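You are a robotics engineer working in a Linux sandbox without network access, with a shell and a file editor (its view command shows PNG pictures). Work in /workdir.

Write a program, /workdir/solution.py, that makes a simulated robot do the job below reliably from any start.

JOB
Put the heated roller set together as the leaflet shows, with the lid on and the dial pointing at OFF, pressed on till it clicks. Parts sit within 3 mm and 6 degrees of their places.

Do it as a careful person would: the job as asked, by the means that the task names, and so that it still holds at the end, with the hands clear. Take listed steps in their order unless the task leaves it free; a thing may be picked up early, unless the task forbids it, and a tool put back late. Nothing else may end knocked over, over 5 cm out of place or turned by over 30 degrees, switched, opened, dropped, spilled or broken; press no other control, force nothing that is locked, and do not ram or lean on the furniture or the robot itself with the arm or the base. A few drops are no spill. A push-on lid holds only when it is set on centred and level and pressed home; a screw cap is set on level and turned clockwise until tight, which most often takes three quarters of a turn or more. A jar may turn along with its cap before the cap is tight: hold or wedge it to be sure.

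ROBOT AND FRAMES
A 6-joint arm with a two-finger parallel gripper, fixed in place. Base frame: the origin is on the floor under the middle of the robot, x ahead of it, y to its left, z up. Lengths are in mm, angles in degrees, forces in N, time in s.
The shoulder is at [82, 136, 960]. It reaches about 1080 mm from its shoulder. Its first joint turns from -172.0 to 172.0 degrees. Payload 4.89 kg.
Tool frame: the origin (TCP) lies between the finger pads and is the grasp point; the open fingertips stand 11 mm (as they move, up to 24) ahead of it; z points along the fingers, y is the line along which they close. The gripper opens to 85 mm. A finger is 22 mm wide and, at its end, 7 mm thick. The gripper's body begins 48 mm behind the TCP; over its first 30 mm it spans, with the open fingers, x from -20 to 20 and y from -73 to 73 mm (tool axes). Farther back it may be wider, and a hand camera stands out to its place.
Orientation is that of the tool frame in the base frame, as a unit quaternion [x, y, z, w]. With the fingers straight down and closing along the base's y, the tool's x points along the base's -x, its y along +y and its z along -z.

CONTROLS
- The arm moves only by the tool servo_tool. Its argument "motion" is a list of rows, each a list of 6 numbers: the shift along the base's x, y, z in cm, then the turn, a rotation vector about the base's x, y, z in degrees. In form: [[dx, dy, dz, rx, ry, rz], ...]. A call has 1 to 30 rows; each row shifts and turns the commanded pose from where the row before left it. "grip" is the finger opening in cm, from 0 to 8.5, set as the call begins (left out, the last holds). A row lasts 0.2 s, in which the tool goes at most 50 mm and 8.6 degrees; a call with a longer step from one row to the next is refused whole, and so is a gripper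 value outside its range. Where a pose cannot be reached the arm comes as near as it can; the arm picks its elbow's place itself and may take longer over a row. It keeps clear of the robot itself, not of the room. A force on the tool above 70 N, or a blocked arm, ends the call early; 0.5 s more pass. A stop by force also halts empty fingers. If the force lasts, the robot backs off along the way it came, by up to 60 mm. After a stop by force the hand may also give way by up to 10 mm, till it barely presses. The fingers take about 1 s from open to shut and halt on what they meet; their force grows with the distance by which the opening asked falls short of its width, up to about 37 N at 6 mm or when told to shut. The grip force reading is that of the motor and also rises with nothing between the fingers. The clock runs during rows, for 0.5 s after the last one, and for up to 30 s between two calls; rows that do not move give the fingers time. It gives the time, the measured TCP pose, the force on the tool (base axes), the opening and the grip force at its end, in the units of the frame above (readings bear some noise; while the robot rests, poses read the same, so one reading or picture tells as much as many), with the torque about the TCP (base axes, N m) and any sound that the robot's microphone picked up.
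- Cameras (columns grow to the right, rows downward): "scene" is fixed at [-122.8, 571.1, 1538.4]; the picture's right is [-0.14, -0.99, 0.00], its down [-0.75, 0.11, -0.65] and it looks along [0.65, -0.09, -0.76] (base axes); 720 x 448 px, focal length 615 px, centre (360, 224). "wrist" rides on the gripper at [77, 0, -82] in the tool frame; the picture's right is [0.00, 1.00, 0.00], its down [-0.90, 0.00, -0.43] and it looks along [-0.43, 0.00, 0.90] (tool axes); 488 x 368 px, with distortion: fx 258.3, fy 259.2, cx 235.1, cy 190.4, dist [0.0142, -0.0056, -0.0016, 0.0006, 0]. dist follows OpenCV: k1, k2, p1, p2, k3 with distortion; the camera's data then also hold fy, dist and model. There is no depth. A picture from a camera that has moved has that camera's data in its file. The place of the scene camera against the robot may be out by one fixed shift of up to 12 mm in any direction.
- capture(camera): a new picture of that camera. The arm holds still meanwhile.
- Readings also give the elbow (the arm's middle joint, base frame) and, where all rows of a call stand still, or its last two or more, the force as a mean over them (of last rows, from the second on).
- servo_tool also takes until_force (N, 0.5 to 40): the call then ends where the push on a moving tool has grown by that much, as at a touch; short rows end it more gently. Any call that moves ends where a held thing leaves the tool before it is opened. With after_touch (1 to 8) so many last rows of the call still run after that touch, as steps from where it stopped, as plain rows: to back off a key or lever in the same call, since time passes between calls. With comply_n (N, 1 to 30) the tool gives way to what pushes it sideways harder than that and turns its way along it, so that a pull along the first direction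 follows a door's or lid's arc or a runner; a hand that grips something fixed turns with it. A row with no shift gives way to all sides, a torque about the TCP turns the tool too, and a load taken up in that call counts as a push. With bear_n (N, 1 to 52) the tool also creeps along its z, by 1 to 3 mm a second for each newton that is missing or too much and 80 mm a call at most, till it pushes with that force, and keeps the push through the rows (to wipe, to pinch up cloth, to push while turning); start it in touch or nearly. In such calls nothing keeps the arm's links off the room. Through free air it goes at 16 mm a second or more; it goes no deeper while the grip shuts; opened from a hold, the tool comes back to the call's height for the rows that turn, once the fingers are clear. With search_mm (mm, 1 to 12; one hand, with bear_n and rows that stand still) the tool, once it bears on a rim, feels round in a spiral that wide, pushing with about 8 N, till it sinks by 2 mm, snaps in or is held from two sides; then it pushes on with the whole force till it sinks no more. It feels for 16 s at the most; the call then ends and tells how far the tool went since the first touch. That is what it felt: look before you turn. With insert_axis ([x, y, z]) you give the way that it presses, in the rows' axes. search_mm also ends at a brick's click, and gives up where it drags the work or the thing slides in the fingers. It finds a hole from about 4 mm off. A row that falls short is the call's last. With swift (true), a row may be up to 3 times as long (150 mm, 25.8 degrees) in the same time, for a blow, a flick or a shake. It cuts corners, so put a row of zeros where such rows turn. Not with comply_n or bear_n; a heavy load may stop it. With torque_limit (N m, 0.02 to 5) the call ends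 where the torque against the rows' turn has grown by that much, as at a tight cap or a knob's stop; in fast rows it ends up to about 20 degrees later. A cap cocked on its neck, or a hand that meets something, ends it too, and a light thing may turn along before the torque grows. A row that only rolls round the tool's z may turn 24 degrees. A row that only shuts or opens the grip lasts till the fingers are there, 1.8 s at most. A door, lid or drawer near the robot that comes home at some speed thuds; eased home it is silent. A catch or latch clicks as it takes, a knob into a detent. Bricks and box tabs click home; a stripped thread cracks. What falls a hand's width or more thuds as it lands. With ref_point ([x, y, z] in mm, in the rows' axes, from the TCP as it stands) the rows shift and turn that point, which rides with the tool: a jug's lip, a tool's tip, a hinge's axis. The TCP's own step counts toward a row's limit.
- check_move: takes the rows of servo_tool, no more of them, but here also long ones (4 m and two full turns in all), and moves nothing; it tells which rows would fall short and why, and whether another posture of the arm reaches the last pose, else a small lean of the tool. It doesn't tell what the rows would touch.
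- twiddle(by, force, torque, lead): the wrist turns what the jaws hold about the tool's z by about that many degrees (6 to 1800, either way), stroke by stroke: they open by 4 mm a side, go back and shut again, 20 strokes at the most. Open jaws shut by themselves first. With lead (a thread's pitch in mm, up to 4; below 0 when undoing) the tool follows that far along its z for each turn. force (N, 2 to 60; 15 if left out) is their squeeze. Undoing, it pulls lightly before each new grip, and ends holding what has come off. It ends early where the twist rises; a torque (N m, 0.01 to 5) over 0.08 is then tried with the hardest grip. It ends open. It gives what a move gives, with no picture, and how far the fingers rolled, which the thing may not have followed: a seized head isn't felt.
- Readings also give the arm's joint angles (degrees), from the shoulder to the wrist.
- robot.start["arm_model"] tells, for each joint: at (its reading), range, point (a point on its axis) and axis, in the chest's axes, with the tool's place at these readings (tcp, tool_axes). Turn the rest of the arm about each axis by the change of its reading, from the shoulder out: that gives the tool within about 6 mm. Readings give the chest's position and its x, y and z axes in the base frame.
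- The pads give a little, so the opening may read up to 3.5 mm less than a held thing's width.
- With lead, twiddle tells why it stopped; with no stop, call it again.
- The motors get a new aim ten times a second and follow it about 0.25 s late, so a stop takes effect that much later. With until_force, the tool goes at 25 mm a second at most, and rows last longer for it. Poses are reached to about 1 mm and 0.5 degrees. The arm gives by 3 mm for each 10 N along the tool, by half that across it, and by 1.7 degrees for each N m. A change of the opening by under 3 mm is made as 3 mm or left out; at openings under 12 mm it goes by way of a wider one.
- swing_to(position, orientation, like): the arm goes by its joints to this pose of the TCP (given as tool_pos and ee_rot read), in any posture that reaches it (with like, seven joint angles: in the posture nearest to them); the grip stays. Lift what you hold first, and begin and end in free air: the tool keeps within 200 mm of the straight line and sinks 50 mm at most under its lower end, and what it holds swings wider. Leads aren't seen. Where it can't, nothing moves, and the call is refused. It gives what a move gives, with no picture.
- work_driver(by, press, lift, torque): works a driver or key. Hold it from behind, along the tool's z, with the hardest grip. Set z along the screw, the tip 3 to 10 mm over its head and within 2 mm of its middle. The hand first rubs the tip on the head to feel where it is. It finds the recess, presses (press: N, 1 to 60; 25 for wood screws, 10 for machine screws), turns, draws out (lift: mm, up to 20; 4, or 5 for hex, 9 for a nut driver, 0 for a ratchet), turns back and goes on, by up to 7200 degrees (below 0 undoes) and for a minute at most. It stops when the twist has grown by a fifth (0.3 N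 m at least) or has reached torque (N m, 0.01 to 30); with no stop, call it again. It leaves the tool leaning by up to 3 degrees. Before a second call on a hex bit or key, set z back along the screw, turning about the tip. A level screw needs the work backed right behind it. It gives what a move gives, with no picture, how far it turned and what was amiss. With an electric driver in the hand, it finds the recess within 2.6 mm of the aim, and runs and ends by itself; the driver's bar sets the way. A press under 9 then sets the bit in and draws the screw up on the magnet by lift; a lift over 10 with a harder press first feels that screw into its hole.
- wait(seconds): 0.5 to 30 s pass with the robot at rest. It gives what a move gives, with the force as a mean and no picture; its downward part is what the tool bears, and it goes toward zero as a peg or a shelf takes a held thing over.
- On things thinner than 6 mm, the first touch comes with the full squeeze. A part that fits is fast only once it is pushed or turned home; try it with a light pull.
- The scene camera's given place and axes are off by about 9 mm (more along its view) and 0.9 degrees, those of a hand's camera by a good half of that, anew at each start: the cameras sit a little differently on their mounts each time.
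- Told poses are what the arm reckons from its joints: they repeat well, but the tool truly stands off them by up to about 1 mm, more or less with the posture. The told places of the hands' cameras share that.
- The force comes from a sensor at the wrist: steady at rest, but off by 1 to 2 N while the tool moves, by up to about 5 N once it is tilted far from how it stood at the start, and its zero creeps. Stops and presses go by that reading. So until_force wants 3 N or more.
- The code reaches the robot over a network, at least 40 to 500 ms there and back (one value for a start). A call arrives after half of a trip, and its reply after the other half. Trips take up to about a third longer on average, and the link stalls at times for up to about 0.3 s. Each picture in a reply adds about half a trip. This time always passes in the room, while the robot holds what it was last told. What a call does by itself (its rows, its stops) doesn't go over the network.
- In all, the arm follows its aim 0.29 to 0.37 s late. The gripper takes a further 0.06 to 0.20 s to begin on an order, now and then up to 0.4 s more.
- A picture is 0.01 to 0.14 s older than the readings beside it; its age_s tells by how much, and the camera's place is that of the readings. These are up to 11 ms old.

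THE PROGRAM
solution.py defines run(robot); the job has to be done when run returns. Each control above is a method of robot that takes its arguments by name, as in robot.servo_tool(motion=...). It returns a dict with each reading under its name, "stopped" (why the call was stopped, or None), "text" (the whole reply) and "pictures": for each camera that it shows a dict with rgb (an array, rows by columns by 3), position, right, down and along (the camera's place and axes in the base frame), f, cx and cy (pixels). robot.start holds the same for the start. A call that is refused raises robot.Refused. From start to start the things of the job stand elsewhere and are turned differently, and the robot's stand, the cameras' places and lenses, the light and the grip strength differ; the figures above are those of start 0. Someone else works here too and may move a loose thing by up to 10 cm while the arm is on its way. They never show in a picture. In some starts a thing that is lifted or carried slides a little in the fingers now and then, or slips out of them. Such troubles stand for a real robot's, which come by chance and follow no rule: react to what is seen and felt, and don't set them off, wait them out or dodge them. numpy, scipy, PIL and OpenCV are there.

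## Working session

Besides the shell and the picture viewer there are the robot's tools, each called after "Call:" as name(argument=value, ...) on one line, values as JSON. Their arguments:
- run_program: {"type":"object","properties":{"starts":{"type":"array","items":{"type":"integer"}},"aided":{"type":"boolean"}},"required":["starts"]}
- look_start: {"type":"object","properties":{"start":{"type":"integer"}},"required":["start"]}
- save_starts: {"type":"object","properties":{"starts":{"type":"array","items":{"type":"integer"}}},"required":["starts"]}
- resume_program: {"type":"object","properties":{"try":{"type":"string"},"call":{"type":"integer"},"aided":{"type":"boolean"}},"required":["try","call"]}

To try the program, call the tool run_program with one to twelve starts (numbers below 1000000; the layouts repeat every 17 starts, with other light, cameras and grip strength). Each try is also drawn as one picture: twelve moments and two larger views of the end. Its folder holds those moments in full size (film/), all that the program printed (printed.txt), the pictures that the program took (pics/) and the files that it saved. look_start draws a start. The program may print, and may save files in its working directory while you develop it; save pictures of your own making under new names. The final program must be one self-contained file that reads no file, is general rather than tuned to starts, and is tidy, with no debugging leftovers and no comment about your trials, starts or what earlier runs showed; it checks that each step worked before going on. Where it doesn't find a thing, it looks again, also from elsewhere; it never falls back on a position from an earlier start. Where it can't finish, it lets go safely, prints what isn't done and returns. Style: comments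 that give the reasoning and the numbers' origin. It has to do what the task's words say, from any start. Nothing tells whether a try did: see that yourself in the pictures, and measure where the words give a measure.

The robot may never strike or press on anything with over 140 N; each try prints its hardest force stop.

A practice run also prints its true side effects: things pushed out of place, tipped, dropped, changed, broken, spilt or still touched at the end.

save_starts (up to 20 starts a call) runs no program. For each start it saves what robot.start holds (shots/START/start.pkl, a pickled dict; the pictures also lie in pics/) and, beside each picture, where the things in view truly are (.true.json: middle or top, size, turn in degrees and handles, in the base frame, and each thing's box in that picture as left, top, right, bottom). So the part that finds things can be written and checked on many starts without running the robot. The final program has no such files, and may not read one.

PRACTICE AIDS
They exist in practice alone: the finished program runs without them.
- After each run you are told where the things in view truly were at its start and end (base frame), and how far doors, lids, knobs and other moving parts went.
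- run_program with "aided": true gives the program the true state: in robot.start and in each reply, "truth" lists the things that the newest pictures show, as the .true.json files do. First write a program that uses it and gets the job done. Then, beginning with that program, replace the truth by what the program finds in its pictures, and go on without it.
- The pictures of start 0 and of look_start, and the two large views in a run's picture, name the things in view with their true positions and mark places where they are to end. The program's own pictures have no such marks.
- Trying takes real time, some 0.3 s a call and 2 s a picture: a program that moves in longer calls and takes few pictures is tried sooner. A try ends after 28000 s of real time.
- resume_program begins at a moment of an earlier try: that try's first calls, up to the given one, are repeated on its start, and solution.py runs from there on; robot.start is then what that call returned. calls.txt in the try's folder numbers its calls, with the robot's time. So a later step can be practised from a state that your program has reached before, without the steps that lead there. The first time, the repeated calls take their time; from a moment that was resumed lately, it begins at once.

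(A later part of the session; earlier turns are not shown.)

Call:
run_program(starts=[6801,6807,6808,6813,6815,6811,6810,6806,6814,6805,6802,6816])

```text
start 6801: the program ran to its end; ended at 794 s after 367 calls; force stops 0; side effects: none; picture: runs/030_start6801/film.png
truly, at the start (base frame, mm): heated roller base middle [597.0, 639.0, 783.0], turned -49.0 degrees; grey heat guard middle [567.0, 891.0, 754.0], turned 26.0 degrees; large heated roller middle [549.0, 443.0, 768.0], turned 39.0 degrees; large roller clamp middle [374.0, 766.0, 758.0], turned -66.0 degrees; medium heated roller middle [448.0, 723.0, 768.0], turned -4.0 degrees; medium roller clamp middle [757.0, 669.0, 758.0], turned 42.0 degrees; large heated roller middle [487.0, 530.0, 768.0], turned -154.0 degrees; large roller clamp middle [736.0, 256.0, 758.0], turned -111.0 degrees; small heated roller middle [745.0, 366.0, 768.0], turned -45.0 degrees; small roller clamp middle [390.0, 585.0, 758.0], turned 56.0 degrees; small heated roller middle [296.0, 678.0, 768.0], turned -73.0 degrees; small roller clamp middle [602.0, 391.0, 758.0], turned -130.0 degrees; clear roller lid middle [777.0, 496.0, 785.0], turned -37.0 degrees; purple heat dial middle [641.0, 331.0, 748.0], turned 166.0 degrees
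truly, at the end (base frame, mm): heated roller base middle [597.0, 639.0, 783.0], turned -49.0 degrees; grey heat guard middle [612.0, 651.0, 792.0], turned -49.0 degrees; large heated roller middle [668.0, 628.0, 812.0], turned 21.0 degrees; large roller clamp middle [600.0, 711.0, 806.0], turned -49.0 degrees; medium heated roller middle [632.0, 669.0, 812.0], turned -14.0 degrees; medium roller clamp middle [635.0, 670.0, 806.0], turned -49.0 degrees; large heated roller middle [597.0, 709.0, 812.0], turned -125.0 degrees; large roller clamp middle [670.0, 629.0, 806.0], turned -50.0 degrees; small heated roller middle [620.0, 601.0, 812.0], turned -18.0 degrees; small roller clamp middle [565.0, 669.0, 806.0], turned -48.0 degrees; small heated roller middle [563.0, 667.0, 812.0], turned -93.0 degrees; small roller clamp middle [622.0, 602.0, 806.0], turned -49.0 degrees; clear roller lid middle [613.0, 652.0, 823.0], turned 131.0 degrees; purple heat dial middle [565.0, 583.0, 787.0], turned -49.0 degrees; leaflet middle [916.0, 736.0, 873.0], turned -39.0 degrees
The roller set is put together.
pics 71 calls 367 t 794 cpu 92 {'SLID': 1, 'spiral': 1, 'False': 2}

start 6807: the program ran to its end; ended at 676 s after 356 calls; force stops 0; side effects: none; picture: runs/030_start6807/film.png
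truly, at the start (base frame, mm): heated roller base middle [459.0, 637.0, 783.0], turned -47.0 degrees; grey heat guard middle [388.0, 855.0, 754.0], turned 142.0 degrees; large heated roller middle [425.0, 439.0, 768.0], turned -101.0 degrees; large roller clamp middle [234.0, 641.0, 758.0], turned -161.0 degrees; medium heated roller middle [307.0, 749.0, 768.0], turned -22.0 degrees; medium roller clamp middle [596.0, 689.0, 758.0], turned 28.0 degrees; large heated roller middle [297.0, 607.0, 768.0], turned -102.0 degrees; large roller clamp middle [492.0, 379.0, 758.0], turned 170.0 degrees; small heated roller middle [604.0, 339.0, 768.0], turned -178.0 degrees; small roller clamp middle [502.0, 490.0, 758.0], turned -65.0 degrees; small heated roller middle [164.0, 656.0, 768.0], turned -156.0 degrees; small roller clamp middle [516.0, 791.0, 758.0], turned -7.0 degrees; clear roller lid middle [654.0, 542.0, 785.0], turned 63.0 degrees; purple heat dial middle [600.0, 230.0, 748.0], turned -36.0 degrees; folded pink t-shirt middle [785.0, 283.0, 770.0], turned -44.0 degrees; folded teal t-shirt middle [776.0, 280.0, 750.0], turned -46.0 degrees
truly, at the end (base frame, mm): heated roller base middle [459.0, 637.0, 783.0], turned -47.0 degrees; grey heat guard middle [474.0, 651.0, 792.0], turned -47.0 degrees; large heated roller middle [530.0, 630.0, 812.0], turned -68.0 degrees; large roller clamp middle [458.0, 711.0, 806.0], turned -47.0 degrees; medium heated roller middle [493.0, 669.0, 812.0], turned -43.0 degrees; medium roller clamp middle [495.0, 672.0, 806.0], turned -46.0 degrees; large heated roller middle [456.0, 709.0, 812.0], turned -83.0 degrees; large roller clamp middle [532.0, 631.0, 806.0], turned -47.0 degrees; small heated roller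 middle [484.0, 601.0, 812.0], turned -152.0 degrees; small roller clamp middle [486.0, 602.0, 806.0], turned -47.0 degrees; small heated roller middle [424.0, 665.0, 812.0], turned -172.0 degrees; small roller clamp middle [425.0, 666.0, 806.0], turned -47.0 degrees; clear roller lid middle [475.0, 651.0, 823.0], turned 133.0 degrees; purple heat dial middle [429.0, 580.0, 787.0], turned -47.0 degrees; leaflet middle [777.0, 776.0, 873.0], turned -47.0 degrees
The roller set is put together.
pics 70 calls 356 t 676 cpu 68 {'SLID': 1, 'spiral': 1}

start 6808: the program ran to its end; ended at 908 s after 395 calls; force stops 0; side effects: none; picture: runs/030_start6808/film.png
truly, at the start (base frame, mm): heated roller base middle [567.0, 659.0, 783.0], turned -50.0 degrees; grey heat guard middle [497.0, 879.0, 754.0], turned -46.0 degrees; large heated roller middle [524.0, 489.0, 768.0], turned -24.0 degrees; large roller clamp middle [690.0, 759.0, 758.0], turned -60.0 degrees; medium heated roller middle [405.0, 764.0, 768.0], turned -159.0 degrees; medium roller clamp middle [657.0, 370.0, 758.0], turned 38.0 degrees; large heated roller middle [380.0, 652.0, 768.0], turned -108.0 degrees; large roller clamp middle [721.0, 389.0, 758.0], turned -30.0 degrees; small heated roller middle [664.0, 454.0, 768.0], turned 90.0 degrees; small roller clamp middle [369.0, 845.0, 758.0], turned -115.0 degrees; small heated roller middle [337.0, 736.0, 768.0], turned 109.0 degrees; small roller clamp middle [410.0, 574.0, 758.0], turned 120.0 degrees; clear roller lid middle [787.0, 527.0, 785.0], turned -21.0 degrees; purple heat dial middle [703.0, 282.0, 748.0], turned 118.0 degrees
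truly, at the end (base frame, mm): heated roller base middle [567.0, 659.0, 783.0], turned -50.0 degrees; grey heat guard middle [581.0, 672.0, 792.0], turned -50.0 degrees; large heated roller middle [637.0, 648.0, 812.0], turned -44.0 degrees; large roller clamp middle [570.0, 732.0, 806.0], turned -50.0 degrees; medium heated roller middle [602.0, 689.0, 812.0], turned -179.0 degrees; medium roller clamp middle [604.0, 691.0, 806.0], turned -49.0 degrees; large heated roller middle [567.0, 730.0, 812.0], turned -93.0 degrees; large roller clamp middle [640.0, 650.0, 806.0], turned -50.0 degrees; small heated roller middle [590.0, 621.0, 812.0], turned 104.0 degrees; small roller clamp middle [592.0, 623.0, 806.0], turned -50.0 degrees; small heated roller middle [533.0, 688.0, 812.0], turned 104.0 degrees; small roller clamp middle [535.0, 689.0, 806.0], turned -49.0 degrees; clear roller lid middle [583.0, 672.0, 823.0], turned 130.0 degrees; purple heat dial middle [534.0, 603.0, 787.0], turned -49.0 degrees; leaflet middle [791.0, 874.0, 873.0], turned -45.0 degrees
The roller set is put together.
pics 82 calls 395 t 908 cpu 88 {'SLID': 1, 'SLIPPED in put': 1, 'spiral': 1, 'search ->': 1}

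start 6813: the program ran to its end; ended at 726 s after 355 calls; force stops 0; side effects: none; picture: runs/030_start6813/film.png
truly, at the start (base frame, mm): heated roller base middle [604.0, 576.0, 783.0], turned -139.0 degrees; grey heat guard middle [509.0, 784.0, 754.0], turned 33.0 degrees; large heated roller middle [557.0, 351.0, 768.0], turned -131.0 degrees; large roller clamp middle [457.0, 891.0, 758.0], turned -95.0 degrees; medium heated roller middle [446.0, 609.0, 768.0], turned -35.0 degrees; medium roller clamp middle [466.0, 494.0, 758.0], turned 165.0 degrees; large heated roller middle [408.0, 552.0, 768.0], turned -38.0 degrees; large roller clamp middle [645.0, 395.0, 758.0], turned -179.0 degrees; small heated roller middle [756.0, 350.0, 768.0], turned -40.0 degrees; small roller clamp middle [393.0, 696.0, 758.0], turned 166.0 degrees; small heated roller middle [244.0, 679.0, 768.0], turned 99.0 degrees; small roller clamp middle [533.0, 416.0, 758.0], turned -177.0 degrees; clear roller lid middle [781.0, 460.0, 785.0], turned -46.0 degrees; purple heat dial middle [726.0, 275.0, 748.0], turned 17.0 degrees
truly, at the end (base frame, mm): heated roller base middle [604.0, 576.0, 783.0], turned -139.0 degrees; grey heat guard middle [617.0, 561.0, 792.0], turned -139.0 degrees; large heated roller middle [675.0, 576.0, 812.0], turned -120.0 degrees; large roller clamp middle [595.0, 504.0, 806.0], turned -140.0 degrees; medium heated roller middle [635.0, 541.0, 812.0], turned -49.0 degrees; medium roller clamp middle [636.0, 539.0, 806.0], turned -140.0 degrees; large heated roller middle [593.0, 506.0, 812.0], turned -55.0 degrees; large roller clamp middle [678.0, 574.0, 806.0], turned -139.0 degrees; small heated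 roller middle [633.0, 611.0, 812.0], turned -34.0 degrees; small roller clamp middle [568.0, 552.0, 806.0], turned -140.0 degrees; small heated roller middle [566.0, 553.0, 812.0], turned 72.0 degrees; small roller clamp middle [635.0, 610.0, 806.0], turned -139.0 degrees; clear roller lid middle [617.0, 560.0, 823.0], turned 41.0 degrees; purple heat dial middle [548.0, 609.0, 787.0], turned -138.0 degrees; leaflet middle [855.0, 760.0, 873.0], turned -40.0 degrees; folded pink t-shirt middle [891.0, 248.0, 770.0], turned -44.0 degrees
The roller set is put together.
pics 71 calls 355 t 726 cpu 75 {'spiral': 1}

start 6815: the program ran to its end; ended at 670 s after 354 calls; force stops 0; side effects: none; picture: runs/030_start6815/film.png
truly, at the start (base frame, mm): heated roller base middle [542.0, 571.0, 783.0], turned -43.0 degrees; grey heat guard middle [459.0, 780.0, 754.0], turned -39.0 degrees; large heated roller middle [607.0, 364.0, 768.0], turned 124.0 degrees; large roller clamp middle [330.0, 552.0, 758.0], turned -135.0 degrees; medium heated roller middle [391.0, 688.0, 768.0], turned -29.0 degrees; medium roller clamp middle [632.0, 186.0, 758.0], turned -102.0 degrees; large heated roller middle [388.0, 504.0, 768.0], turned 80.0 degrees; large roller clamp middle [519.0, 380.0, 758.0], turned 10.0 degrees; small heated roller middle [686.0, 289.0, 768.0], turned 21.0 degrees; small roller clamp middle [360.0, 636.0, 758.0], turned -142.0 degrees; small heated roller middle [254.0, 567.0, 768.0], turned -132.0 degrees; small roller clamp middle [578.0, 711.0, 758.0], turned 122.0 degrees; clear roller lid middle [764.0, 433.0, 785.0], turned -21.0 degrees; purple heat dial middle [608.0, 285.0, 748.0], turned 169.0 degrees
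truly, at the end (base frame, mm): heated roller base middle [542.0, 571.0, 783.0], turned -43.0 degrees; grey heat guard middle [555.0, 585.0, 792.0], turned -43.0 degrees; large heated roller middle [613.0, 568.0, 812.0], turned 115.0 degrees; large roller clamp middle [536.0, 643.0, 806.0], turned -43.0 degrees; medium heated roller middle [573.0, 605.0, 812.0], turned -52.0 degrees; medium roller clamp middle [575.0, 606.0, 806.0], turned -43.0 degrees; large heated roller middle [534.0, 641.0, 812.0], turned 56.0 degrees; large roller clamp middle [615.0, 569.0, 806.0], turned -42.0 degrees; small heated roller middle [570.0, 535.0, 812.0], turned 48.0 degrees; small roller clamp middle [572.0, 536.0, 806.0], turned -45.0 degrees; small heated roller middle [506.0, 595.0, 812.0], turned -142.0 degrees; small roller clamp middle [508.0, 597.0, 806.0], turned -42.0 degrees; clear roller lid middle [555.0, 585.0, 823.0], turned -43.0 degrees; purple heat dial middle [516.0, 512.0, 787.0], turned -43.0 degrees; leaflet middle [721.0, 824.0, 873.0], turned -35.0 degrees
The roller set is put together.
pics 70 calls 354 t 670 cpu 74 {'SLID': 1, 'spiral': 1, 'False': 1}

start 6811: the program ran to its end; ended at 701 s after 349 calls; force stops 0; side effects: none; picture: runs/030_start6811/film.png
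truly, at the start (base frame, mm): heated roller base middle [562.0, 649.0, 783.0], turned -44.0 degrees; grey heat guard middle [460.0, 846.0, 754.0], turned -45.0 degrees; large heated roller middle [563.0, 435.0, 768.0], turned -151.0 degrees; large roller clamp middle [597.0, 872.0, 758.0], turned 54.0 degrees; medium heated roller middle [357.0, 771.0, 768.0], turned -34.0 degrees; medium roller clamp middle [698.0, 448.0, 758.0], turned 147.0 degrees; large heated roller middle [441.0, 573.0, 768.0], turned 167.0 degrees; large roller clamp middle [498.0, 476.0, 758.0], turned 37.0 degrees; small heated roller middle [740.0, 400.0, 768.0], turned -177.0 degrees; small roller clamp middle [377.0, 617.0, 758.0], turned 64.0 degrees; small heated roller middle [305.0, 697.0, 768.0], turned 126.0 degrees; small roller clamp middle [631.0, 794.0, 758.0], turned -33.0 degrees; clear roller lid middle [779.0, 553.0, 785.0], turned -25.0 degrees; purple heat dial middle [654.0, 297.0, 748.0], turned 114.0 degrees
truly, at the end (base frame, mm): heated roller base middle [562.0, 649.0, 783.0], turned -44.0 degrees; grey heat guard middle [575.0, 664.0, 792.0], turned -44.0 degrees; large heated roller middle [633.0, 645.0, 812.0], turned -169.0 degrees; large roller clamp middle [558.0, 722.0, 806.0], turned -43.0 degrees; medium heated roller middle [595.0, 682.0, 812.0], turned -46.0 degrees; medium roller clamp middle [596.0, 683.0, 806.0], turned -44.0 degrees; large heated roller middle [556.0, 720.0, 812.0], turned -158.0 degrees; large roller clamp middle [635.0, 646.0, 806.0], turned -44.0 degrees; small heated roller middle [588.0, 614.0, 812.0], turned -166.0 degrees; small roller clamp middle [590.0, 615.0, 806.0], turned -45.0 degrees; small heated roller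 middle [526.0, 675.0, 812.0], turned 109.0 degrees; small roller clamp middle [528.0, 676.0, 806.0], turned -46.0 degrees; clear roller lid middle [577.0, 664.0, 823.0], turned -44.0 degrees; purple heat dial middle [535.0, 591.0, 787.0], turned -44.0 degrees; leaflet middle [890.0, 786.0, 873.0], turned -34.0 degrees
The roller set is put together.
pics 69 calls 349 t 701 cpu 82 {'SLID': 1}

start 6810: the program ran to its end; ended at 730 s after 377 calls; force stops 0; side effects: none; picture: runs/030_start6810/film.png
truly, at the start (base frame, mm): heated roller base middle [534.0, 533.0, 783.0], turned -41.0 degrees; grey heat guard middle [470.0, 779.0, 754.0], turned -42.0 degrees; large heated roller middle [488.0, 365.0, 768.0], turned -112.0 degrees; large roller clamp middle [336.0, 623.0, 758.0], turned 138.0 degrees; medium heated roller middle [335.0, 712.0, 768.0], turned -70.0 degrees; medium roller clamp middle [614.0, 650.0, 758.0], turned -61.0 degrees; large heated roller middle [334.0, 520.0, 768.0], turned 66.0 degrees; large roller clamp middle [672.0, 280.0, 758.0], turned -6.0 degrees; small heated roller middle [684.0, 417.0, 768.0], turned 152.0 degrees; small roller clamp middle [458.0, 667.0, 758.0], turned -53.0 degrees; small heated roller middle [216.0, 658.0, 768.0], turned -14.0 degrees; small roller clamp middle [671.0, 606.0, 758.0], turned -5.0 degrees; clear roller lid middle [788.0, 460.0, 785.0], turned -49.0 degrees; purple heat dial middle [645.0, 185.0, 748.0], turned -69.0 degrees
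truly, at the end (base frame, mm): heated roller base middle [534.0, 533.0, 783.0], turned -41.0 degrees; grey heat guard middle [547.0, 549.0, 792.0], turned -41.0 degrees; large heated roller middle [605.0, 533.0, 812.0], turned -120.0 degrees; large roller clamp middle [525.0, 607.0, 806.0], turned -40.0 degrees; medium heated roller middle [564.0, 569.0, 812.0], turned -93.0 degrees; medium roller clamp middle [566.0, 571.0, 806.0], turned -41.0 degrees; large heated roller middle [523.0, 604.0, 812.0], turned 72.0 degrees; large roller clamp middle [607.0, 535.0, 806.0], turned -40.0 degrees; small heated roller middle [496.0, 557.0, 812.0], turned 172.0 degrees; small roller clamp middle [498.0, 559.0, 806.0], turned -40.0 degrees; small heated roller middle [563.0, 499.0, 812.0], turned -52.0 degrees; small roller clamp middle [565.0, 501.0, 806.0], turned -40.0 degrees; clear roller lid middle [547.0, 548.0, 823.0], turned -41.0 degrees; purple heat dial middle [510.0, 473.0, 787.0], turned -40.0 degrees; leaflet middle [728.0, 837.0, 873.0], turned -52.0 degrees
The roller set is put together.
pics 76 calls 377 t 730 cpu 82 {'SLID': 1, 'spiral': 1, 'False': 2}

start 6806: the program ran to its end; ended at 1224 s after 459 calls; force stops 0; side effects: none; picture: runs/030_start6806/film.png
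truly, at the start (base frame, mm): heated roller base middle [511.0, 681.0, 783.0], turned 147.0 degrees; grey heat guard middle [396.0, 878.0, 754.0], turned 122.0 degrees; large heated roller middle [442.0, 437.0, 768.0], turned 177.0 degrees; large roller clamp middle [216.0, 787.0, 758.0], turned 46.0 degrees; medium heated roller middle [329.0, 728.0, 768.0], turned -102.0 degrees; medium roller clamp middle [533.0, 421.0, 758.0], turned 164.0 degrees; large heated roller middle [326.0, 600.0, 768.0], turned 66.0 degrees; large roller clamp middle [517.0, 355.0, 758.0], turned -43.0 degrees; small heated roller middle [598.0, 446.0, 768.0], turned 99.0 degrees; small roller clamp middle [282.0, 665.0, 758.0], turned 147.0 degrees; small heated roller middle [259.0, 755.0, 768.0], turned -33.0 degrees; small roller clamp middle [408.0, 541.0, 758.0], turned 104.0 degrees; clear roller lid middle [699.0, 519.0, 785.0], turned -35.0 degrees; purple heat dial middle [615.0, 220.0, 748.0], turned -76.0 degrees
truly, at the end (base frame, mm): heated roller base middle [536.0, 583.0, 783.0], turned 133.0 degrees; grey heat guard middle [521.0, 570.0, 792.0], turned 133.0 degrees; large heated roller middle [538.0, 513.0, 812.0], turned 160.0 degrees; large roller clamp middle [465.0, 591.0, 806.0], turned 129.0 degrees; medium heated roller middle [503.0, 551.0, 812.0], turned -137.0 degrees; medium roller clamp middle [501.0, 550.0, 806.0], turned 128.0 degrees; large heated roller middle [466.0, 592.0, 812.0], turned 27.0 degrees; large roller clamp middle [536.0, 512.0, 806.0], turned 135.0 degrees; small heated roller middle [571.0, 556.0, 812.0], turned 111.0 degrees; small roller clamp middle [511.0, 619.0, 806.0], turned 127.0 degrees; small heated roller middle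 [512.0, 621.0, 812.0], turned -75.0 degrees; small roller clamp middle [570.0, 554.0, 806.0], turned 141.0 degrees; clear roller lid middle [522.0, 569.0, 823.0], turned -48.0 degrees; purple heat dial middle [566.0, 640.0, 787.0], turned 134.0 degrees; leaflet middle [763.0, 794.0, 873.0], turned -46.0 degrees
The roller set is put together.
pics 90 calls 459 t 1224 cpu 149 {'SLID': 2, 'spiral': 2, 'False': 3}

start 6814: the program ran to its end; ended at 677 s after 359 calls; force stops 0; side effects: none; picture: runs/030_start6814/film.png
truly, at the start (base frame, mm): heated roller base middle [618.0, 596.0, 783.0], turned 48.0 degrees; grey heat guard middle [481.0, 750.0, 754.0], turned -60.0 degrees; large heated roller middle [699.0, 375.0, 768.0], turned 139.0 degrees; large roller clamp middle [350.0, 593.0, 758.0], turned -63.0 degrees; medium heated roller middle [390.0, 668.0, 768.0], turned 91.0 degrees; medium roller clamp middle [716.0, 449.0, 758.0], turned -75.0 degrees; large heated roller middle [452.0, 450.0, 768.0], turned 116.0 degrees; large roller clamp middle [642.0, 413.0, 758.0], turned -10.0 degrees; small heated roller middle [577.0, 331.0, 768.0], turned -11.0 degrees; small roller clamp middle [511.0, 494.0, 758.0], turned -136.0 degrees; small heated roller middle [297.0, 634.0, 768.0], turned -76.0 degrees; small roller clamp middle [412.0, 570.0, 758.0], turned -19.0 degrees; clear roller lid middle [821.0, 497.0, 785.0], turned -45.0 degrees; purple heat dial middle [724.0, 292.0, 748.0], turned -70.0 degrees
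truly, at the end (base frame, mm): heated roller base middle [618.0, 596.0, 783.0], turned 48.0 degrees; grey heat guard middle [604.0, 609.0, 792.0], turned 48.0 degrees; large heated roller middle [621.0, 668.0, 812.0], turned 152.0 degrees; large roller clamp middle [546.0, 590.0, 806.0], turned 48.0 degrees; medium heated roller middle [584.0, 628.0, 812.0], turned 72.0 degrees; medium roller clamp middle [582.0, 630.0, 806.0], turned 47.0 degrees; large heated roller middle [549.0, 587.0, 812.0], turned 117.0 degrees; large roller clamp middle [619.0, 670.0, 806.0], turned 49.0 degrees; small heated roller middle [594.0, 560.0, 812.0], turned 1.0 degrees; small roller clamp middle [593.0, 561.0, 806.0], turned 48.0 degrees; small heated roller middle [654.0, 625.0, 812.0], turned -94.0 degrees; small roller clamp middle [653.0, 627.0, 806.0], turned 48.0 degrees; clear roller lid middle [604.0, 610.0, 823.0], turned 48.0 degrees; purple heat dial middle [678.0, 571.0, 787.0], turned 48.0 degrees; leaflet middle [849.0, 731.0, 873.0], turned -41.0 degrees
The roller set is put together.
pics 72 calls 359 t 677 cpu 76 {'SLID': 6, 'spiral': 1}

start 6805: the program ran to its end; ended at 700 s after 353 calls; force stops 0; side effects: none; picture: runs/030_start6805/film.png
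truly, at the start (base frame, mm): heated roller base middle [460.0, 592.0, 783.0], turned -61.0 degrees; grey heat guard middle [382.0, 834.0, 754.0], turned -41.0 degrees; large heated roller middle [377.0, 402.0, 768.0], turned 140.0 degrees; large roller clamp middle [349.0, 722.0, 758.0], turned -105.0 degrees; medium heated roller middle [229.0, 690.0, 768.0], turned -71.0 degrees; medium roller clamp middle [498.0, 398.0, 758.0], turned 7.0 degrees; large heated roller middle [199.0, 635.0, 768.0], turned -129.0 degrees; large roller clamp middle [178.0, 538.0, 758.0], turned 91.0 degrees; small heated roller middle [496.0, 319.0, 768.0], turned -78.0 degrees; small roller clamp middle [333.0, 469.0, 758.0], turned 177.0 degrees; small heated roller middle [120.0, 653.0, 768.0], turned 177.0 degrees; small roller clamp middle [549.0, 261.0, 758.0], turned -106.0 degrees; clear roller lid middle [674.0, 474.0, 785.0], turned -52.0 degrees; purple heat dial middle [566.0, 377.0, 748.0], turned 114.0 degrees
truly, at the end (base frame, mm): heated roller base middle [460.0, 592.0, 783.0], turned -61.0 degrees; grey heat guard middle [478.0, 602.0, 792.0], turned -61.0 degrees; large heated roller middle [527.0, 568.0, 812.0], turned 159.0 degrees; large roller clamp middle [476.0, 664.0, 806.0], turned -62.0 degrees; medium heated roller middle [500.0, 615.0, 812.0], turned -99.0 degrees; medium roller clamp middle [502.0, 615.0, 806.0], turned -58.0 degrees; large heated roller middle [474.0, 663.0, 812.0], turned -133.0 degrees; large roller clamp middle [530.0, 570.0, 806.0], turned -60.0 degrees; small heated roller middle [475.0, 551.0, 812.0], turned -58.0 degrees; small roller clamp middle [434.0, 629.0, 806.0], turned -61.0 degrees; small heated roller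 middle [432.0, 628.0, 812.0], turned 149.0 degrees; small roller clamp middle [477.0, 552.0, 806.0], turned -62.0 degrees; clear roller lid middle [477.0, 602.0, 823.0], turned 119.0 degrees; purple heat dial middle [417.0, 544.0, 787.0], turned -62.0 degrees; leaflet middle [642.0, 859.0, 873.0], turned -43.0 degrees
The roller set is put together.
pics 73 calls 353 t 700 cpu 74 {'SLID': 2}

start 6802: the program ran to its end; ended at 781 s after 352 calls; force stops 0; side effects: none; picture: runs/030_start6802/film.png
truly, at the start (base frame, mm): heated roller base middle [807.0, 188.0, 783.0], turned -86.0 degrees; grey heat guard middle [838.0, 429.0, 754.0], turned -88.0 degrees; large heated roller middle [729.0, 34.0, 768.0], turned 1.0 degrees; large roller clamp middle [729.0, 488.0, 758.0], turned -6.0 degrees; medium heated roller middle [620.0, 421.0, 768.0], turned -50.0 degrees; medium roller clamp middle [674.0, 189.0, 758.0], turned -2.0 degrees; large heated roller middle [626.0, 316.0, 768.0], turned 154.0 degrees; large roller clamp middle [601.0, -8.0, 758.0], turned 145.0 degrees; small heated roller middle [665.0, -83.0, 768.0], turned -117.0 degrees; small roller clamp middle [670.0, 111.0, 758.0], turned 138.0 degrees; small heated roller middle [687.0, 379.0, 768.0], turned -100.0 degrees; small roller clamp middle [939.0, 228.0, 758.0], turned 162.0 degrees; clear roller lid middle [891.0, -24.0, 785.0], turned -84.0 degrees; purple heat dial middle [612.0, 72.0, 748.0], turned -122.0 degrees; folded pink t-shirt middle [755.0, -254.0, 770.0], turned -89.0 degrees; folded teal t-shirt middle [747.0, -251.0, 750.0], turned -91.0 degrees
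truly, at the end (base frame, mm): heated roller base middle [807.0, 188.0, 783.0], turned -86.0 degrees; grey heat guard middle [827.0, 191.0, 792.0], turned -86.0 degrees; large heated roller middle [857.0, 138.0, 812.0], turned -19.0 degrees; large roller clamp middle [851.0, 246.0, 806.0], turned -85.0 degrees; medium heated roller middle [853.0, 192.0, 812.0], turned -69.0 degrees; medium roller clamp middle [855.0, 193.0, 806.0], turned -85.0 degrees; large heated roller middle [849.0, 246.0, 812.0], turned 174.0 degrees; large roller clamp middle [859.0, 139.0, 806.0], turned -85.0 degrees; small heated roller middle [803.0, 143.0, 812.0], turned -95.0 degrees; small roller clamp middle [805.0, 143.0, 806.0], turned -86.0 degrees; small heated roller middle [796.0, 231.0, 812.0], turned -114.0 degrees; small roller clamp middle [798.0, 232.0, 806.0], turned -86.0 degrees; clear roller lid middle [826.0, 190.0, 823.0], turned -85.0 degrees; purple heat dial middle [747.0, 163.0, 787.0], turned -85.0 degrees; leaflet middle [1100.0, 254.0, 873.0], turned -89.0 degrees
The roller set is put together.
pics 69 calls 352 t 781 cpu 70 {'SLID': 2, 'spiral': 1}

start 6816: the program ran to its end; ended at 806 s after 358 calls; force stops 0; side effects: none; picture: runs/030_start6816/film.png
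truly, at the start (base frame, mm): heated roller base middle [597.0, 718.0, 783.0], turned -141.0 degrees; grey heat guard middle [474.0, 882.0, 754.0], turned -107.0 degrees; large heated roller middle [592.0, 415.0, 768.0], turned 168.0 degrees; large roller clamp middle [526.0, 534.0, 758.0], turned -107.0 degrees; medium heated roller middle [340.0, 807.0, 768.0], turned -53.0 degrees; medium roller clamp middle [389.0, 731.0, 758.0], turned -59.0 degrees; large heated roller middle [298.0, 735.0, 768.0], turned 141.0 degrees; large roller clamp middle [435.0, 583.0, 758.0], turned 66.0 degrees; small heated roller middle [668.0, 444.0, 768.0], turned 148.0 degrees; small roller clamp middle [474.0, 645.0, 758.0], turned 64.0 degrees; small heated roller middle [251.0, 797.0, 768.0], turned -69.0 degrees; small roller clamp middle [610.0, 545.0, 758.0], turned -52.0 degrees; clear roller lid middle [761.0, 557.0, 785.0], turned -41.0 degrees; purple heat dial middle [669.0, 358.0, 748.0], turned 26.0 degrees
truly, at the end (base frame, mm): heated roller base middle [597.0, 718.0, 783.0], turned -141.0 degrees; grey heat guard middle [610.0, 703.0, 792.0], turned -141.0 degrees; large heated roller middle [668.0, 716.0, 812.0], turned -174.0 degrees; large roller clamp middle [671.0, 714.0, 806.0], turned -140.0 degrees; medium heated roller middle [626.0, 683.0, 812.0], turned -72.0 degrees; medium roller clamp middle [627.0, 681.0, 806.0], turned -142.0 degrees; large heated roller middle [584.0, 648.0, 812.0], turned 117.0 degrees; large roller clamp middle [586.0, 646.0, 806.0], turned -140.0 degrees; small heated roller middle [627.0, 751.0, 812.0], turned 170.0 degrees; small roller clamp middle [627.0, 750.0, 806.0], turned -139.0 degrees; small heated roller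 middle [558.0, 696.0, 812.0], turned -85.0 degrees; small roller clamp middle [559.0, 694.0, 806.0], turned -143.0 degrees; clear roller lid middle [608.0, 703.0, 823.0], turned 39.0 degrees; purple heat dial middle [542.0, 752.0, 787.0], turned -141.0 degrees; leaflet middle [708.0, 954.0, 873.0], turned -43.0 degrees
The roller set is put together.
pics 71 calls 358 t 806 cpu 115 {'SLID': 3, 'spiral': 1}
```

```bash
cd /workdir; awk '/^STEP 4 /{p=1} p' runs/030_start6806/notes.txt | grep -v "TOUCH\|measure base\|inhand\|grip same\|  find\|take ->\|review" | sed -e 's/lag.*//' | cut -c1-170 | awk '/^STEP 7 /{q=1} /^STEP 9 /{q=0} !q' | grep -v "pic .*\(put\|close_on\|take\)<" | grep -i "STEP\|plan\|misfit\|seated\|examine\|SLID\|pic\|clamp" | head -120
```

```text
STEP 4 medium clamp #123 t291
    plan cost 33 w 33/53 spin 41 lean 0>0 roll 5 spare 292  cpu 26.0
    examine medium clamp 0.89 (534.2 423.1 739.7 y163.4 t0.0) moved [0.3 0.3 0. ] -0.4 
    measure large clamp 0.9 (515.9 353.3 739.7 y-40.3 t0.0) moved [0.1 0.1 0. ] 1.8 
    measure small clamp 0.88 (409.8 541.8 739.7 y107.6 t0.0) moved [-0.3  0.  -0. ] 5.4 
    plan cost 33 w 33/53 spin 41 lean 0>0 roll 5 spare 292  cpu 25.3
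    measure medium clamp 0.8 (534.5 423.1 739.7 y164.0 t0.0) moved [0.3 0.1 0. ] 0.5 
  pic 34 #147 t399 look_at<look_from_front<seated 
    measure medium clamp 0.84 (487.6 643.0 787.9 y147.3 t0.0) moved [1.  0.9 0. ] 0.2 
  misfit -> 0.11
  seated -> True
STEP 5 large clamp #147 t399
    plan cost 7 w 40/60 spin -62 lean 10>10 roll -48 spare 314  cpu 0.1
    examine large clamp 0.88 (515.9 353.2 739.7 y-42.1 t0.0) moved [0. 0. 0.] 0.0 
    plan cost 7 w 40/60 spin -62 lean 10>10 roll -48 spare 314  cpu 0.1
    measure large clamp 0.7 (517.2 353.0 739.7 y-43.2 t0.0) moved [0.2 0.1 0. ] -1.1 
  pic 38 #175 t470 look_at<look_from_front<seated 
    measure large clamp 0.73 (533.6 614.1 788.7 y146.8 t0.0) moved [1. 1. 0.] -0.4 
  misfit -> 0.14
  seated -> True
STEP 6 large clamp #175 t470
    plan cost 8 w 40/60 spin -62 lean 10>10 roll -97 spare 129  cpu 0.1
    examine large clamp 0.78 (217.6 785.1 739.7 y44.7 t0.0) moved [0.3 0.3 0. ] 0.1 
    plan cost 8 w 40/60 spin -62 lean 10>10 roll -97 spare 128  cpu 0.1
    measure large clamp 0.78 (217.8 786.0 739.7 y45.2 t0.0) moved [-0.   0.3  0. ] 0.5 
  pic 42 #202 t547 look_at<look_from_front<seated 
    measure large clamp 0.85 (442.8 672.4 788.4 y147.0 t0.0) moved [1.1 0.9 0. ] -0.1 
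  misfit -> 0.14
  seated -> True
  pic 43 #205 t560 look_at<look_from_front<seated 
    measure medium clamp 0.86 (487.6 643.0 788.0 y147.4 t0.0) moved [0.7 0.8 0. ] -0.3 
  misfit -> 0.02
  seated -> True
  pic 44 #207 t564 look_at<look_from_front<seated 
    measure large clamp 0.79 (533.5 613.7 787.9 y146.3 t0.0) moved [1.  1.4 0. ] -0.6 
  misfit -> 0.24
  seated -> True
  pic 45 #210 t576 look_at<look_from_front<seated 
    measure large clamp 0.8 (442.2 671.3 788.5 y149.1 t0.0) moved [ 0.6 -0.2 -0. ] 3.0 
  misfit -> 0.26
  seated -> True
STEP 9 small clamp #258 t684
    plan cost 13 w 29/49 spin -83 lean 0>0 roll -154 spare 282  cpu 0.2
    examine small clamp 0.84 (410.0 541.9 739.7 y103.2 t0.0) moved [-0.1  0.1  0. ] 1.0 
    measure small clamp 0.92 (284.1 666.2 739.7 y145.5 t0.0) moved [0.7 0.2 0. ] -3.4 
    plan cost 13 w 29/49 spin -83 lean 0>0 roll -155 spare 282  cpu 0.2
    measure small clamp 0.74 (410.0 541.9 739.7 y103.2 t0.0) moved [-0.1 -0.   0. ] 0.1 
    grip SLID foot [ 1.  -0.  -0.4] rot [  0.3   0.9 -11.9] 
    plan cost 13 w 29/49 spin -83 lean 0>0 roll -155 spare 282  cpu 0.2
    examine small clamp 0.88 (408.9 542.6 739.7 y102.5 t0.0) moved [-1.1  0.7  0. ] -0.8 
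    measure small clamp 0.95 (284.3 665.9 739.7 y145.5 t0.0) moved [ 0.9 -0.1  0. ] -3.3 
    plan cost 13 w 29/49 spin -83 lean 0>0 roll -154 spare 282  cpu 0.2
    measure small clamp 0.73 (408.2 543.4 739.7 y102.7 t0.0) moved [-0.4 -0.1  0. ] 0.3 
    grip SLID foot [ 0.9  0.2 -0.6] rot [ 0.2  0.4 -9.7] 
    plan cost 13 w 29/49 spin -83 lean 0>0 roll -154 spare 282  cpu 0.2
    examine small clamp 0.88 (407.2 544.4 739.7 y101.3 t0.0) moved [-0.9  1.   0. ] -1.4 
    measure small clamp 0.93 (283.8 666.1 739.7 y145.4 t0.0) moved [0.4 0.1 0. ] -3.5 
    plan cost 12 w 29/49 spin -76 lean 0>0 roll -160 spare 282  cpu 0.2
    measure small clamp 0.73 (407.0 545.3 739.7 y102.0 t0.0) moved [0.2 0.1 0. ] 0.7 
  pic 67 #340 t904 look_at<look_from_front<seated 
    measure small clamp 0.81 (553.6 662.9 787.9 y146.2 t0.0) moved [1.1 0.5 0. ] -1.0 
  misfit -> 0.15
  seated -> True
STEP 10 small clamp #340 t904
    plan cost 6 w 29/49 spin -62 lean 0>0 roll 154 spare 224  cpu 0.1
    examine small clamp 0.86 (283.9 666.3 739.7 y147.7 t0.0) moved [0.5 0.3 0. ] -1.1 
    plan cost 6 w 29/49 spin -62 lean 0>0 roll 155 spare 224  cpu 0.1
    measure small clamp 0.72 (284.5 666.0 739.7 y146.7 t0.0) moved [-0.  -0.2  0. ] -1.1 
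  pic 71 #365 t967 look_at<look_from_front<seated 
    measure small clamp 0.87 (479.4 711.1 788.0 y146.2 t0.0) moved [0.7 0.6 0. ] -1.0 
  misfit -> 0.17
  seated -> True
STEP 11 dial #365 t967
    plan cost 7 w 26/46 spin -70 lean 0>0 roll -24 spare 333  cpu 0.2
    examine dial 0.97 (615.0 220.2 739.7 y-77.8 t0.0) moved [ 0.2 -0.2 -0. ] -0.8 
    plan cost 7 w 26/46 spin -70 lean 0>0 roll -23 spare 333  cpu 0.2
  pic 76 #393 t1034 seated<f<attempt 
  misfit -> 0.33
  seated -> True
  pic 77 #409 t1078 look_at<look_from_front<seated 
    measure medium clamp 0.82 (487.5 643.0 788.0 y147.1 t0.0) moved [0.5 1.  0. ] -0.0 
  misfit -> 0.02
  seated -> True
  pic 78 #411 t1081 look_at<look_from_front<seated 
    measure large clamp 0.73 (533.4 614.0 787.4 y146.1 t0.0) moved [1.3 1.5 0. ] -0.7 
  misfit -> 0.33
  seated -> True
  pic 79 #414 t1094 look_at<look_from_front<seated 
    measure large clamp 0.85 (442.7 672.5 788.1 y146.8 t0.0) moved [1.  0.7 0. ] -1.7 
  misfit -> 0.1
  seated -> True
  pic 80 #417 t1107 look_at<look_from_front<seated 
    measure small clamp 0.79 (553.9 663.4 787.8 y146.2 t0.0) moved [1.2 0.9 0. ] -0.2 
  misfit -> 0.17
  seated -> True
  pic 81 #420 t1120 look_at<look_from_front<seated 
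    measure small clamp 0.85 (479.7 710.9 788.1 y145.9 t0.0) moved [0.6 0.5 0. ] -0.1 
  misfit -> 0.19
  seated -> True
STEP 12 lid #420 t1120
    plan cost 2 w 14/34 spin 0 lean 0>0 roll 65 spare 94  cpu 0.1
    examine lid 0.69 (699.6 518.8 739.7 y144.7 t0.0) moved [ 0.3  0.1 -0. ] -0.1 
    plan cost 2 w 14/34 spin 0 lean 0>0 roll 65 spare 94  cpu 0.1
  pic 85 #445 t1178 seated<f<attempt 
  misfit -> 0.5
  pic 86 #449 t1191 look_at<look_from_front<seated 
  misfit -> 0.68
  pic 87 #452 t1204 look_at<look_from_front<seated 
  pic 88 #455 t1213 look_at<scan<check_base 
  pic 89 #458 t1220 look_at<scan<check_base 
  misfit -> inf
  seated -> True
```

```bash
cd /workdir && awk '/^STEP 12 /{p=1} p' runs/030_start6806/notes.txt | cut -c1-200; cat dev/lg.py; tail -25 runs/030_start6806/calls.txt; python dev/lg.py /tmp/m.png 3 1 runs/030_start6806 84 85 86 87 88 89
```

```text
STEP 12 lid #420 t1120
    plan cost 2 w 14/34 spin 0 lean 0>0 roll 65 spare 94  cpu 0.1
  pic 82 #425 t1135 take<f<move lag [-0.7  1.5 -0. ]
    examine lid 0.69 (699.6 518.8 739.7 y144.7 t0.0) moved [ 0.3  0.1 -0. ] -0.1 
    plan cost 2 w 14/34 spin 0 lean 0>0 roll 65 spare 94  cpu 0.1
  pic 83 #432 t1150 close_on<take<f lag [-0.6  1.   0.7]
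    measure lid 0.7 (700.1 519.4 739.7 y144.6 t0.0) moved [-0. -0. -0.] -0.1 
    inhand 0.70 foot [ 0.  -0.   0.2] rot [ 0.   0.1 -0. ] H [ -0.7  -0.1 100.8] w 14.0
  take -> True
  pic 84 #436 t1158 put<f<move lag [-0.8  1.1  0.8]
    inhand 0.66 foot [-0.4  0.   0.2] rot [-0.1 -0.3 -0. ] H [ -0.7  -0.1 100.8] w 14.0
    inhand 0.65 foot [-0.4  0.   0.2] rot [-0.1 -0.3 -0. ] H [ -0.7  -0.1 100.8] w 14.0
    grip same 
    measure base 0.69 (511.9 681.4 740.4 y147.1 t0.0) moved [-0.4  0.4  0.3] -0.0 
    #438 t1166 [500.3, 667.3, 884.2] F [-0.2, -0.7, -2.3] w 14.0 {'until_force': 6.0} ['stopped in row 20: TOUCH']
    #440 t1170 [500.1, 666.8, 878.5] F [0.3, 0.4, -0.6] w 14.0 {'until_force': 6.0} ['stopped in row 4: TOUCH']
  put -> True
  pic 85 #445 t1178 seated<f<attempt lag [-0.4  1.3 -0.4]
    measure base 0.71 (512.2 681.4 739.9 y147.1 t0.0) moved [ 0.2  0.  -0.5] 0.1 
    measure lid 0.66 (500.6 666.1 777.9 y147.0 t0.0) moved [-0.8  1.3 -0. ] 0.1 
  misfit -> 0.5
  pic 86 #449 t1191 look_at<look_from_front<seated lag [0.4 1.4 0.1]
    measure base 0.57 (512.2 681.4 740.1 y147.0 t0.0) moved [ 0.1 -0.1  0.2] -0.2 
    measure lid 0.66 (500.4 666.5 778.1 y147.2 t0.0) moved [-1.1  1.7  0. ] 0.2 
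  misfit -> 0.68
    #450 t1200 [488.6, 632.5, 875.6] F [11.8, 5.8, 8.7] w 85.2 {} []
    #451 t1204 [495.7, 627.1, 873.5] F [12.8, 3.5, 6.3] w 86.0 {} []
  pic 87 #452 t1204 look_at<look_from_front<seated lag [0. 0. 0.]
    measure base 0.16 (513.2 682.3 739.6 y146.6 t0.0) moved [ 0.9  0.9 -0.6] -0.4 
  pic 88 #455 t1213 look_at<scan<check_base lag [0. 0. 0.]
  pic 89 #458 t1220 look_at<scan<check_base lag [-0.5  0.2  0.7]
    find base [(0.85, '(536.5 583.2 739.7 y132.9 t0.0)')]
    measure lid 0.25 (521.5 567.6 777.7 y135.2 t0.0) moved [-0.5 -2.1  0. ] -12.0 
  misfit -> inf
  seated -> True
import sys,cv2,numpy as np,pickle
# lg.py out cols scale run [indices or names]
out,cols,sc,run=sys.argv[1],int(sys.argv[2]),float(sys.argv[3]),sys.argv[4]
log=pickle.load(open(f'{run}/log.pkl','rb'))['log']
sel=sys.argv[5:]
idx=[]
for s in sel:
    if '-' in s: a,b=s.split('-'); idx+=range(int(a),min(int(b)+1,len(log)))
    else: idx.append(int(s))
ims=[]
for i in idx or range(len(log)):
    im=log[i]['pic']['rgb'][:,:,::-1]
    im=cv2.resize(im,None,fx=sc,fy=sc,interpolation=cv2.INTER_CUBIC if sc>1 else cv2.INTER_AREA)
    cv2.putText(im,'%d %s'%(i,log[i]['name']),(3,14),0,.5,(0,0,255),1); ims.append(im)
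while len(ims)%cols: ims.append(ims[0]*0)
cv2.imwrite(out,np.vstack([np.hstack(ims[i:i+cols]) for i in range(0,len(ims),cols)]))
435 1158.5 s servo_tool
436 1159.0 s capture
437 1161.4 s servo_tool
438 1166.5 s servo_tool
439 1168.0 s servo_tool
440 1169.9 s servo_tool
441 1171.4 s servo_tool
442 1173.0 s servo_tool
443 1175.7 s servo_tool
444 1178.0 s servo_tool
445 1178.5 s capture
446 1186.7 s servo_tool
447 1189.2 s servo_tool
448 1191.3 s servo_tool
449 1191.8 s capture
450 1200.2 s servo_tool
451 1204.5 s servo_tool
452 1205.0 s capture
453 1208.2 s servo_tool
454 1212.9 s servo_tool
455 1213.4 s capture
456 1215.6 s servo_tool
457 1220.1 s servo_tool
458 1220.6 s capture
459 1224.2 s servo_tool
```

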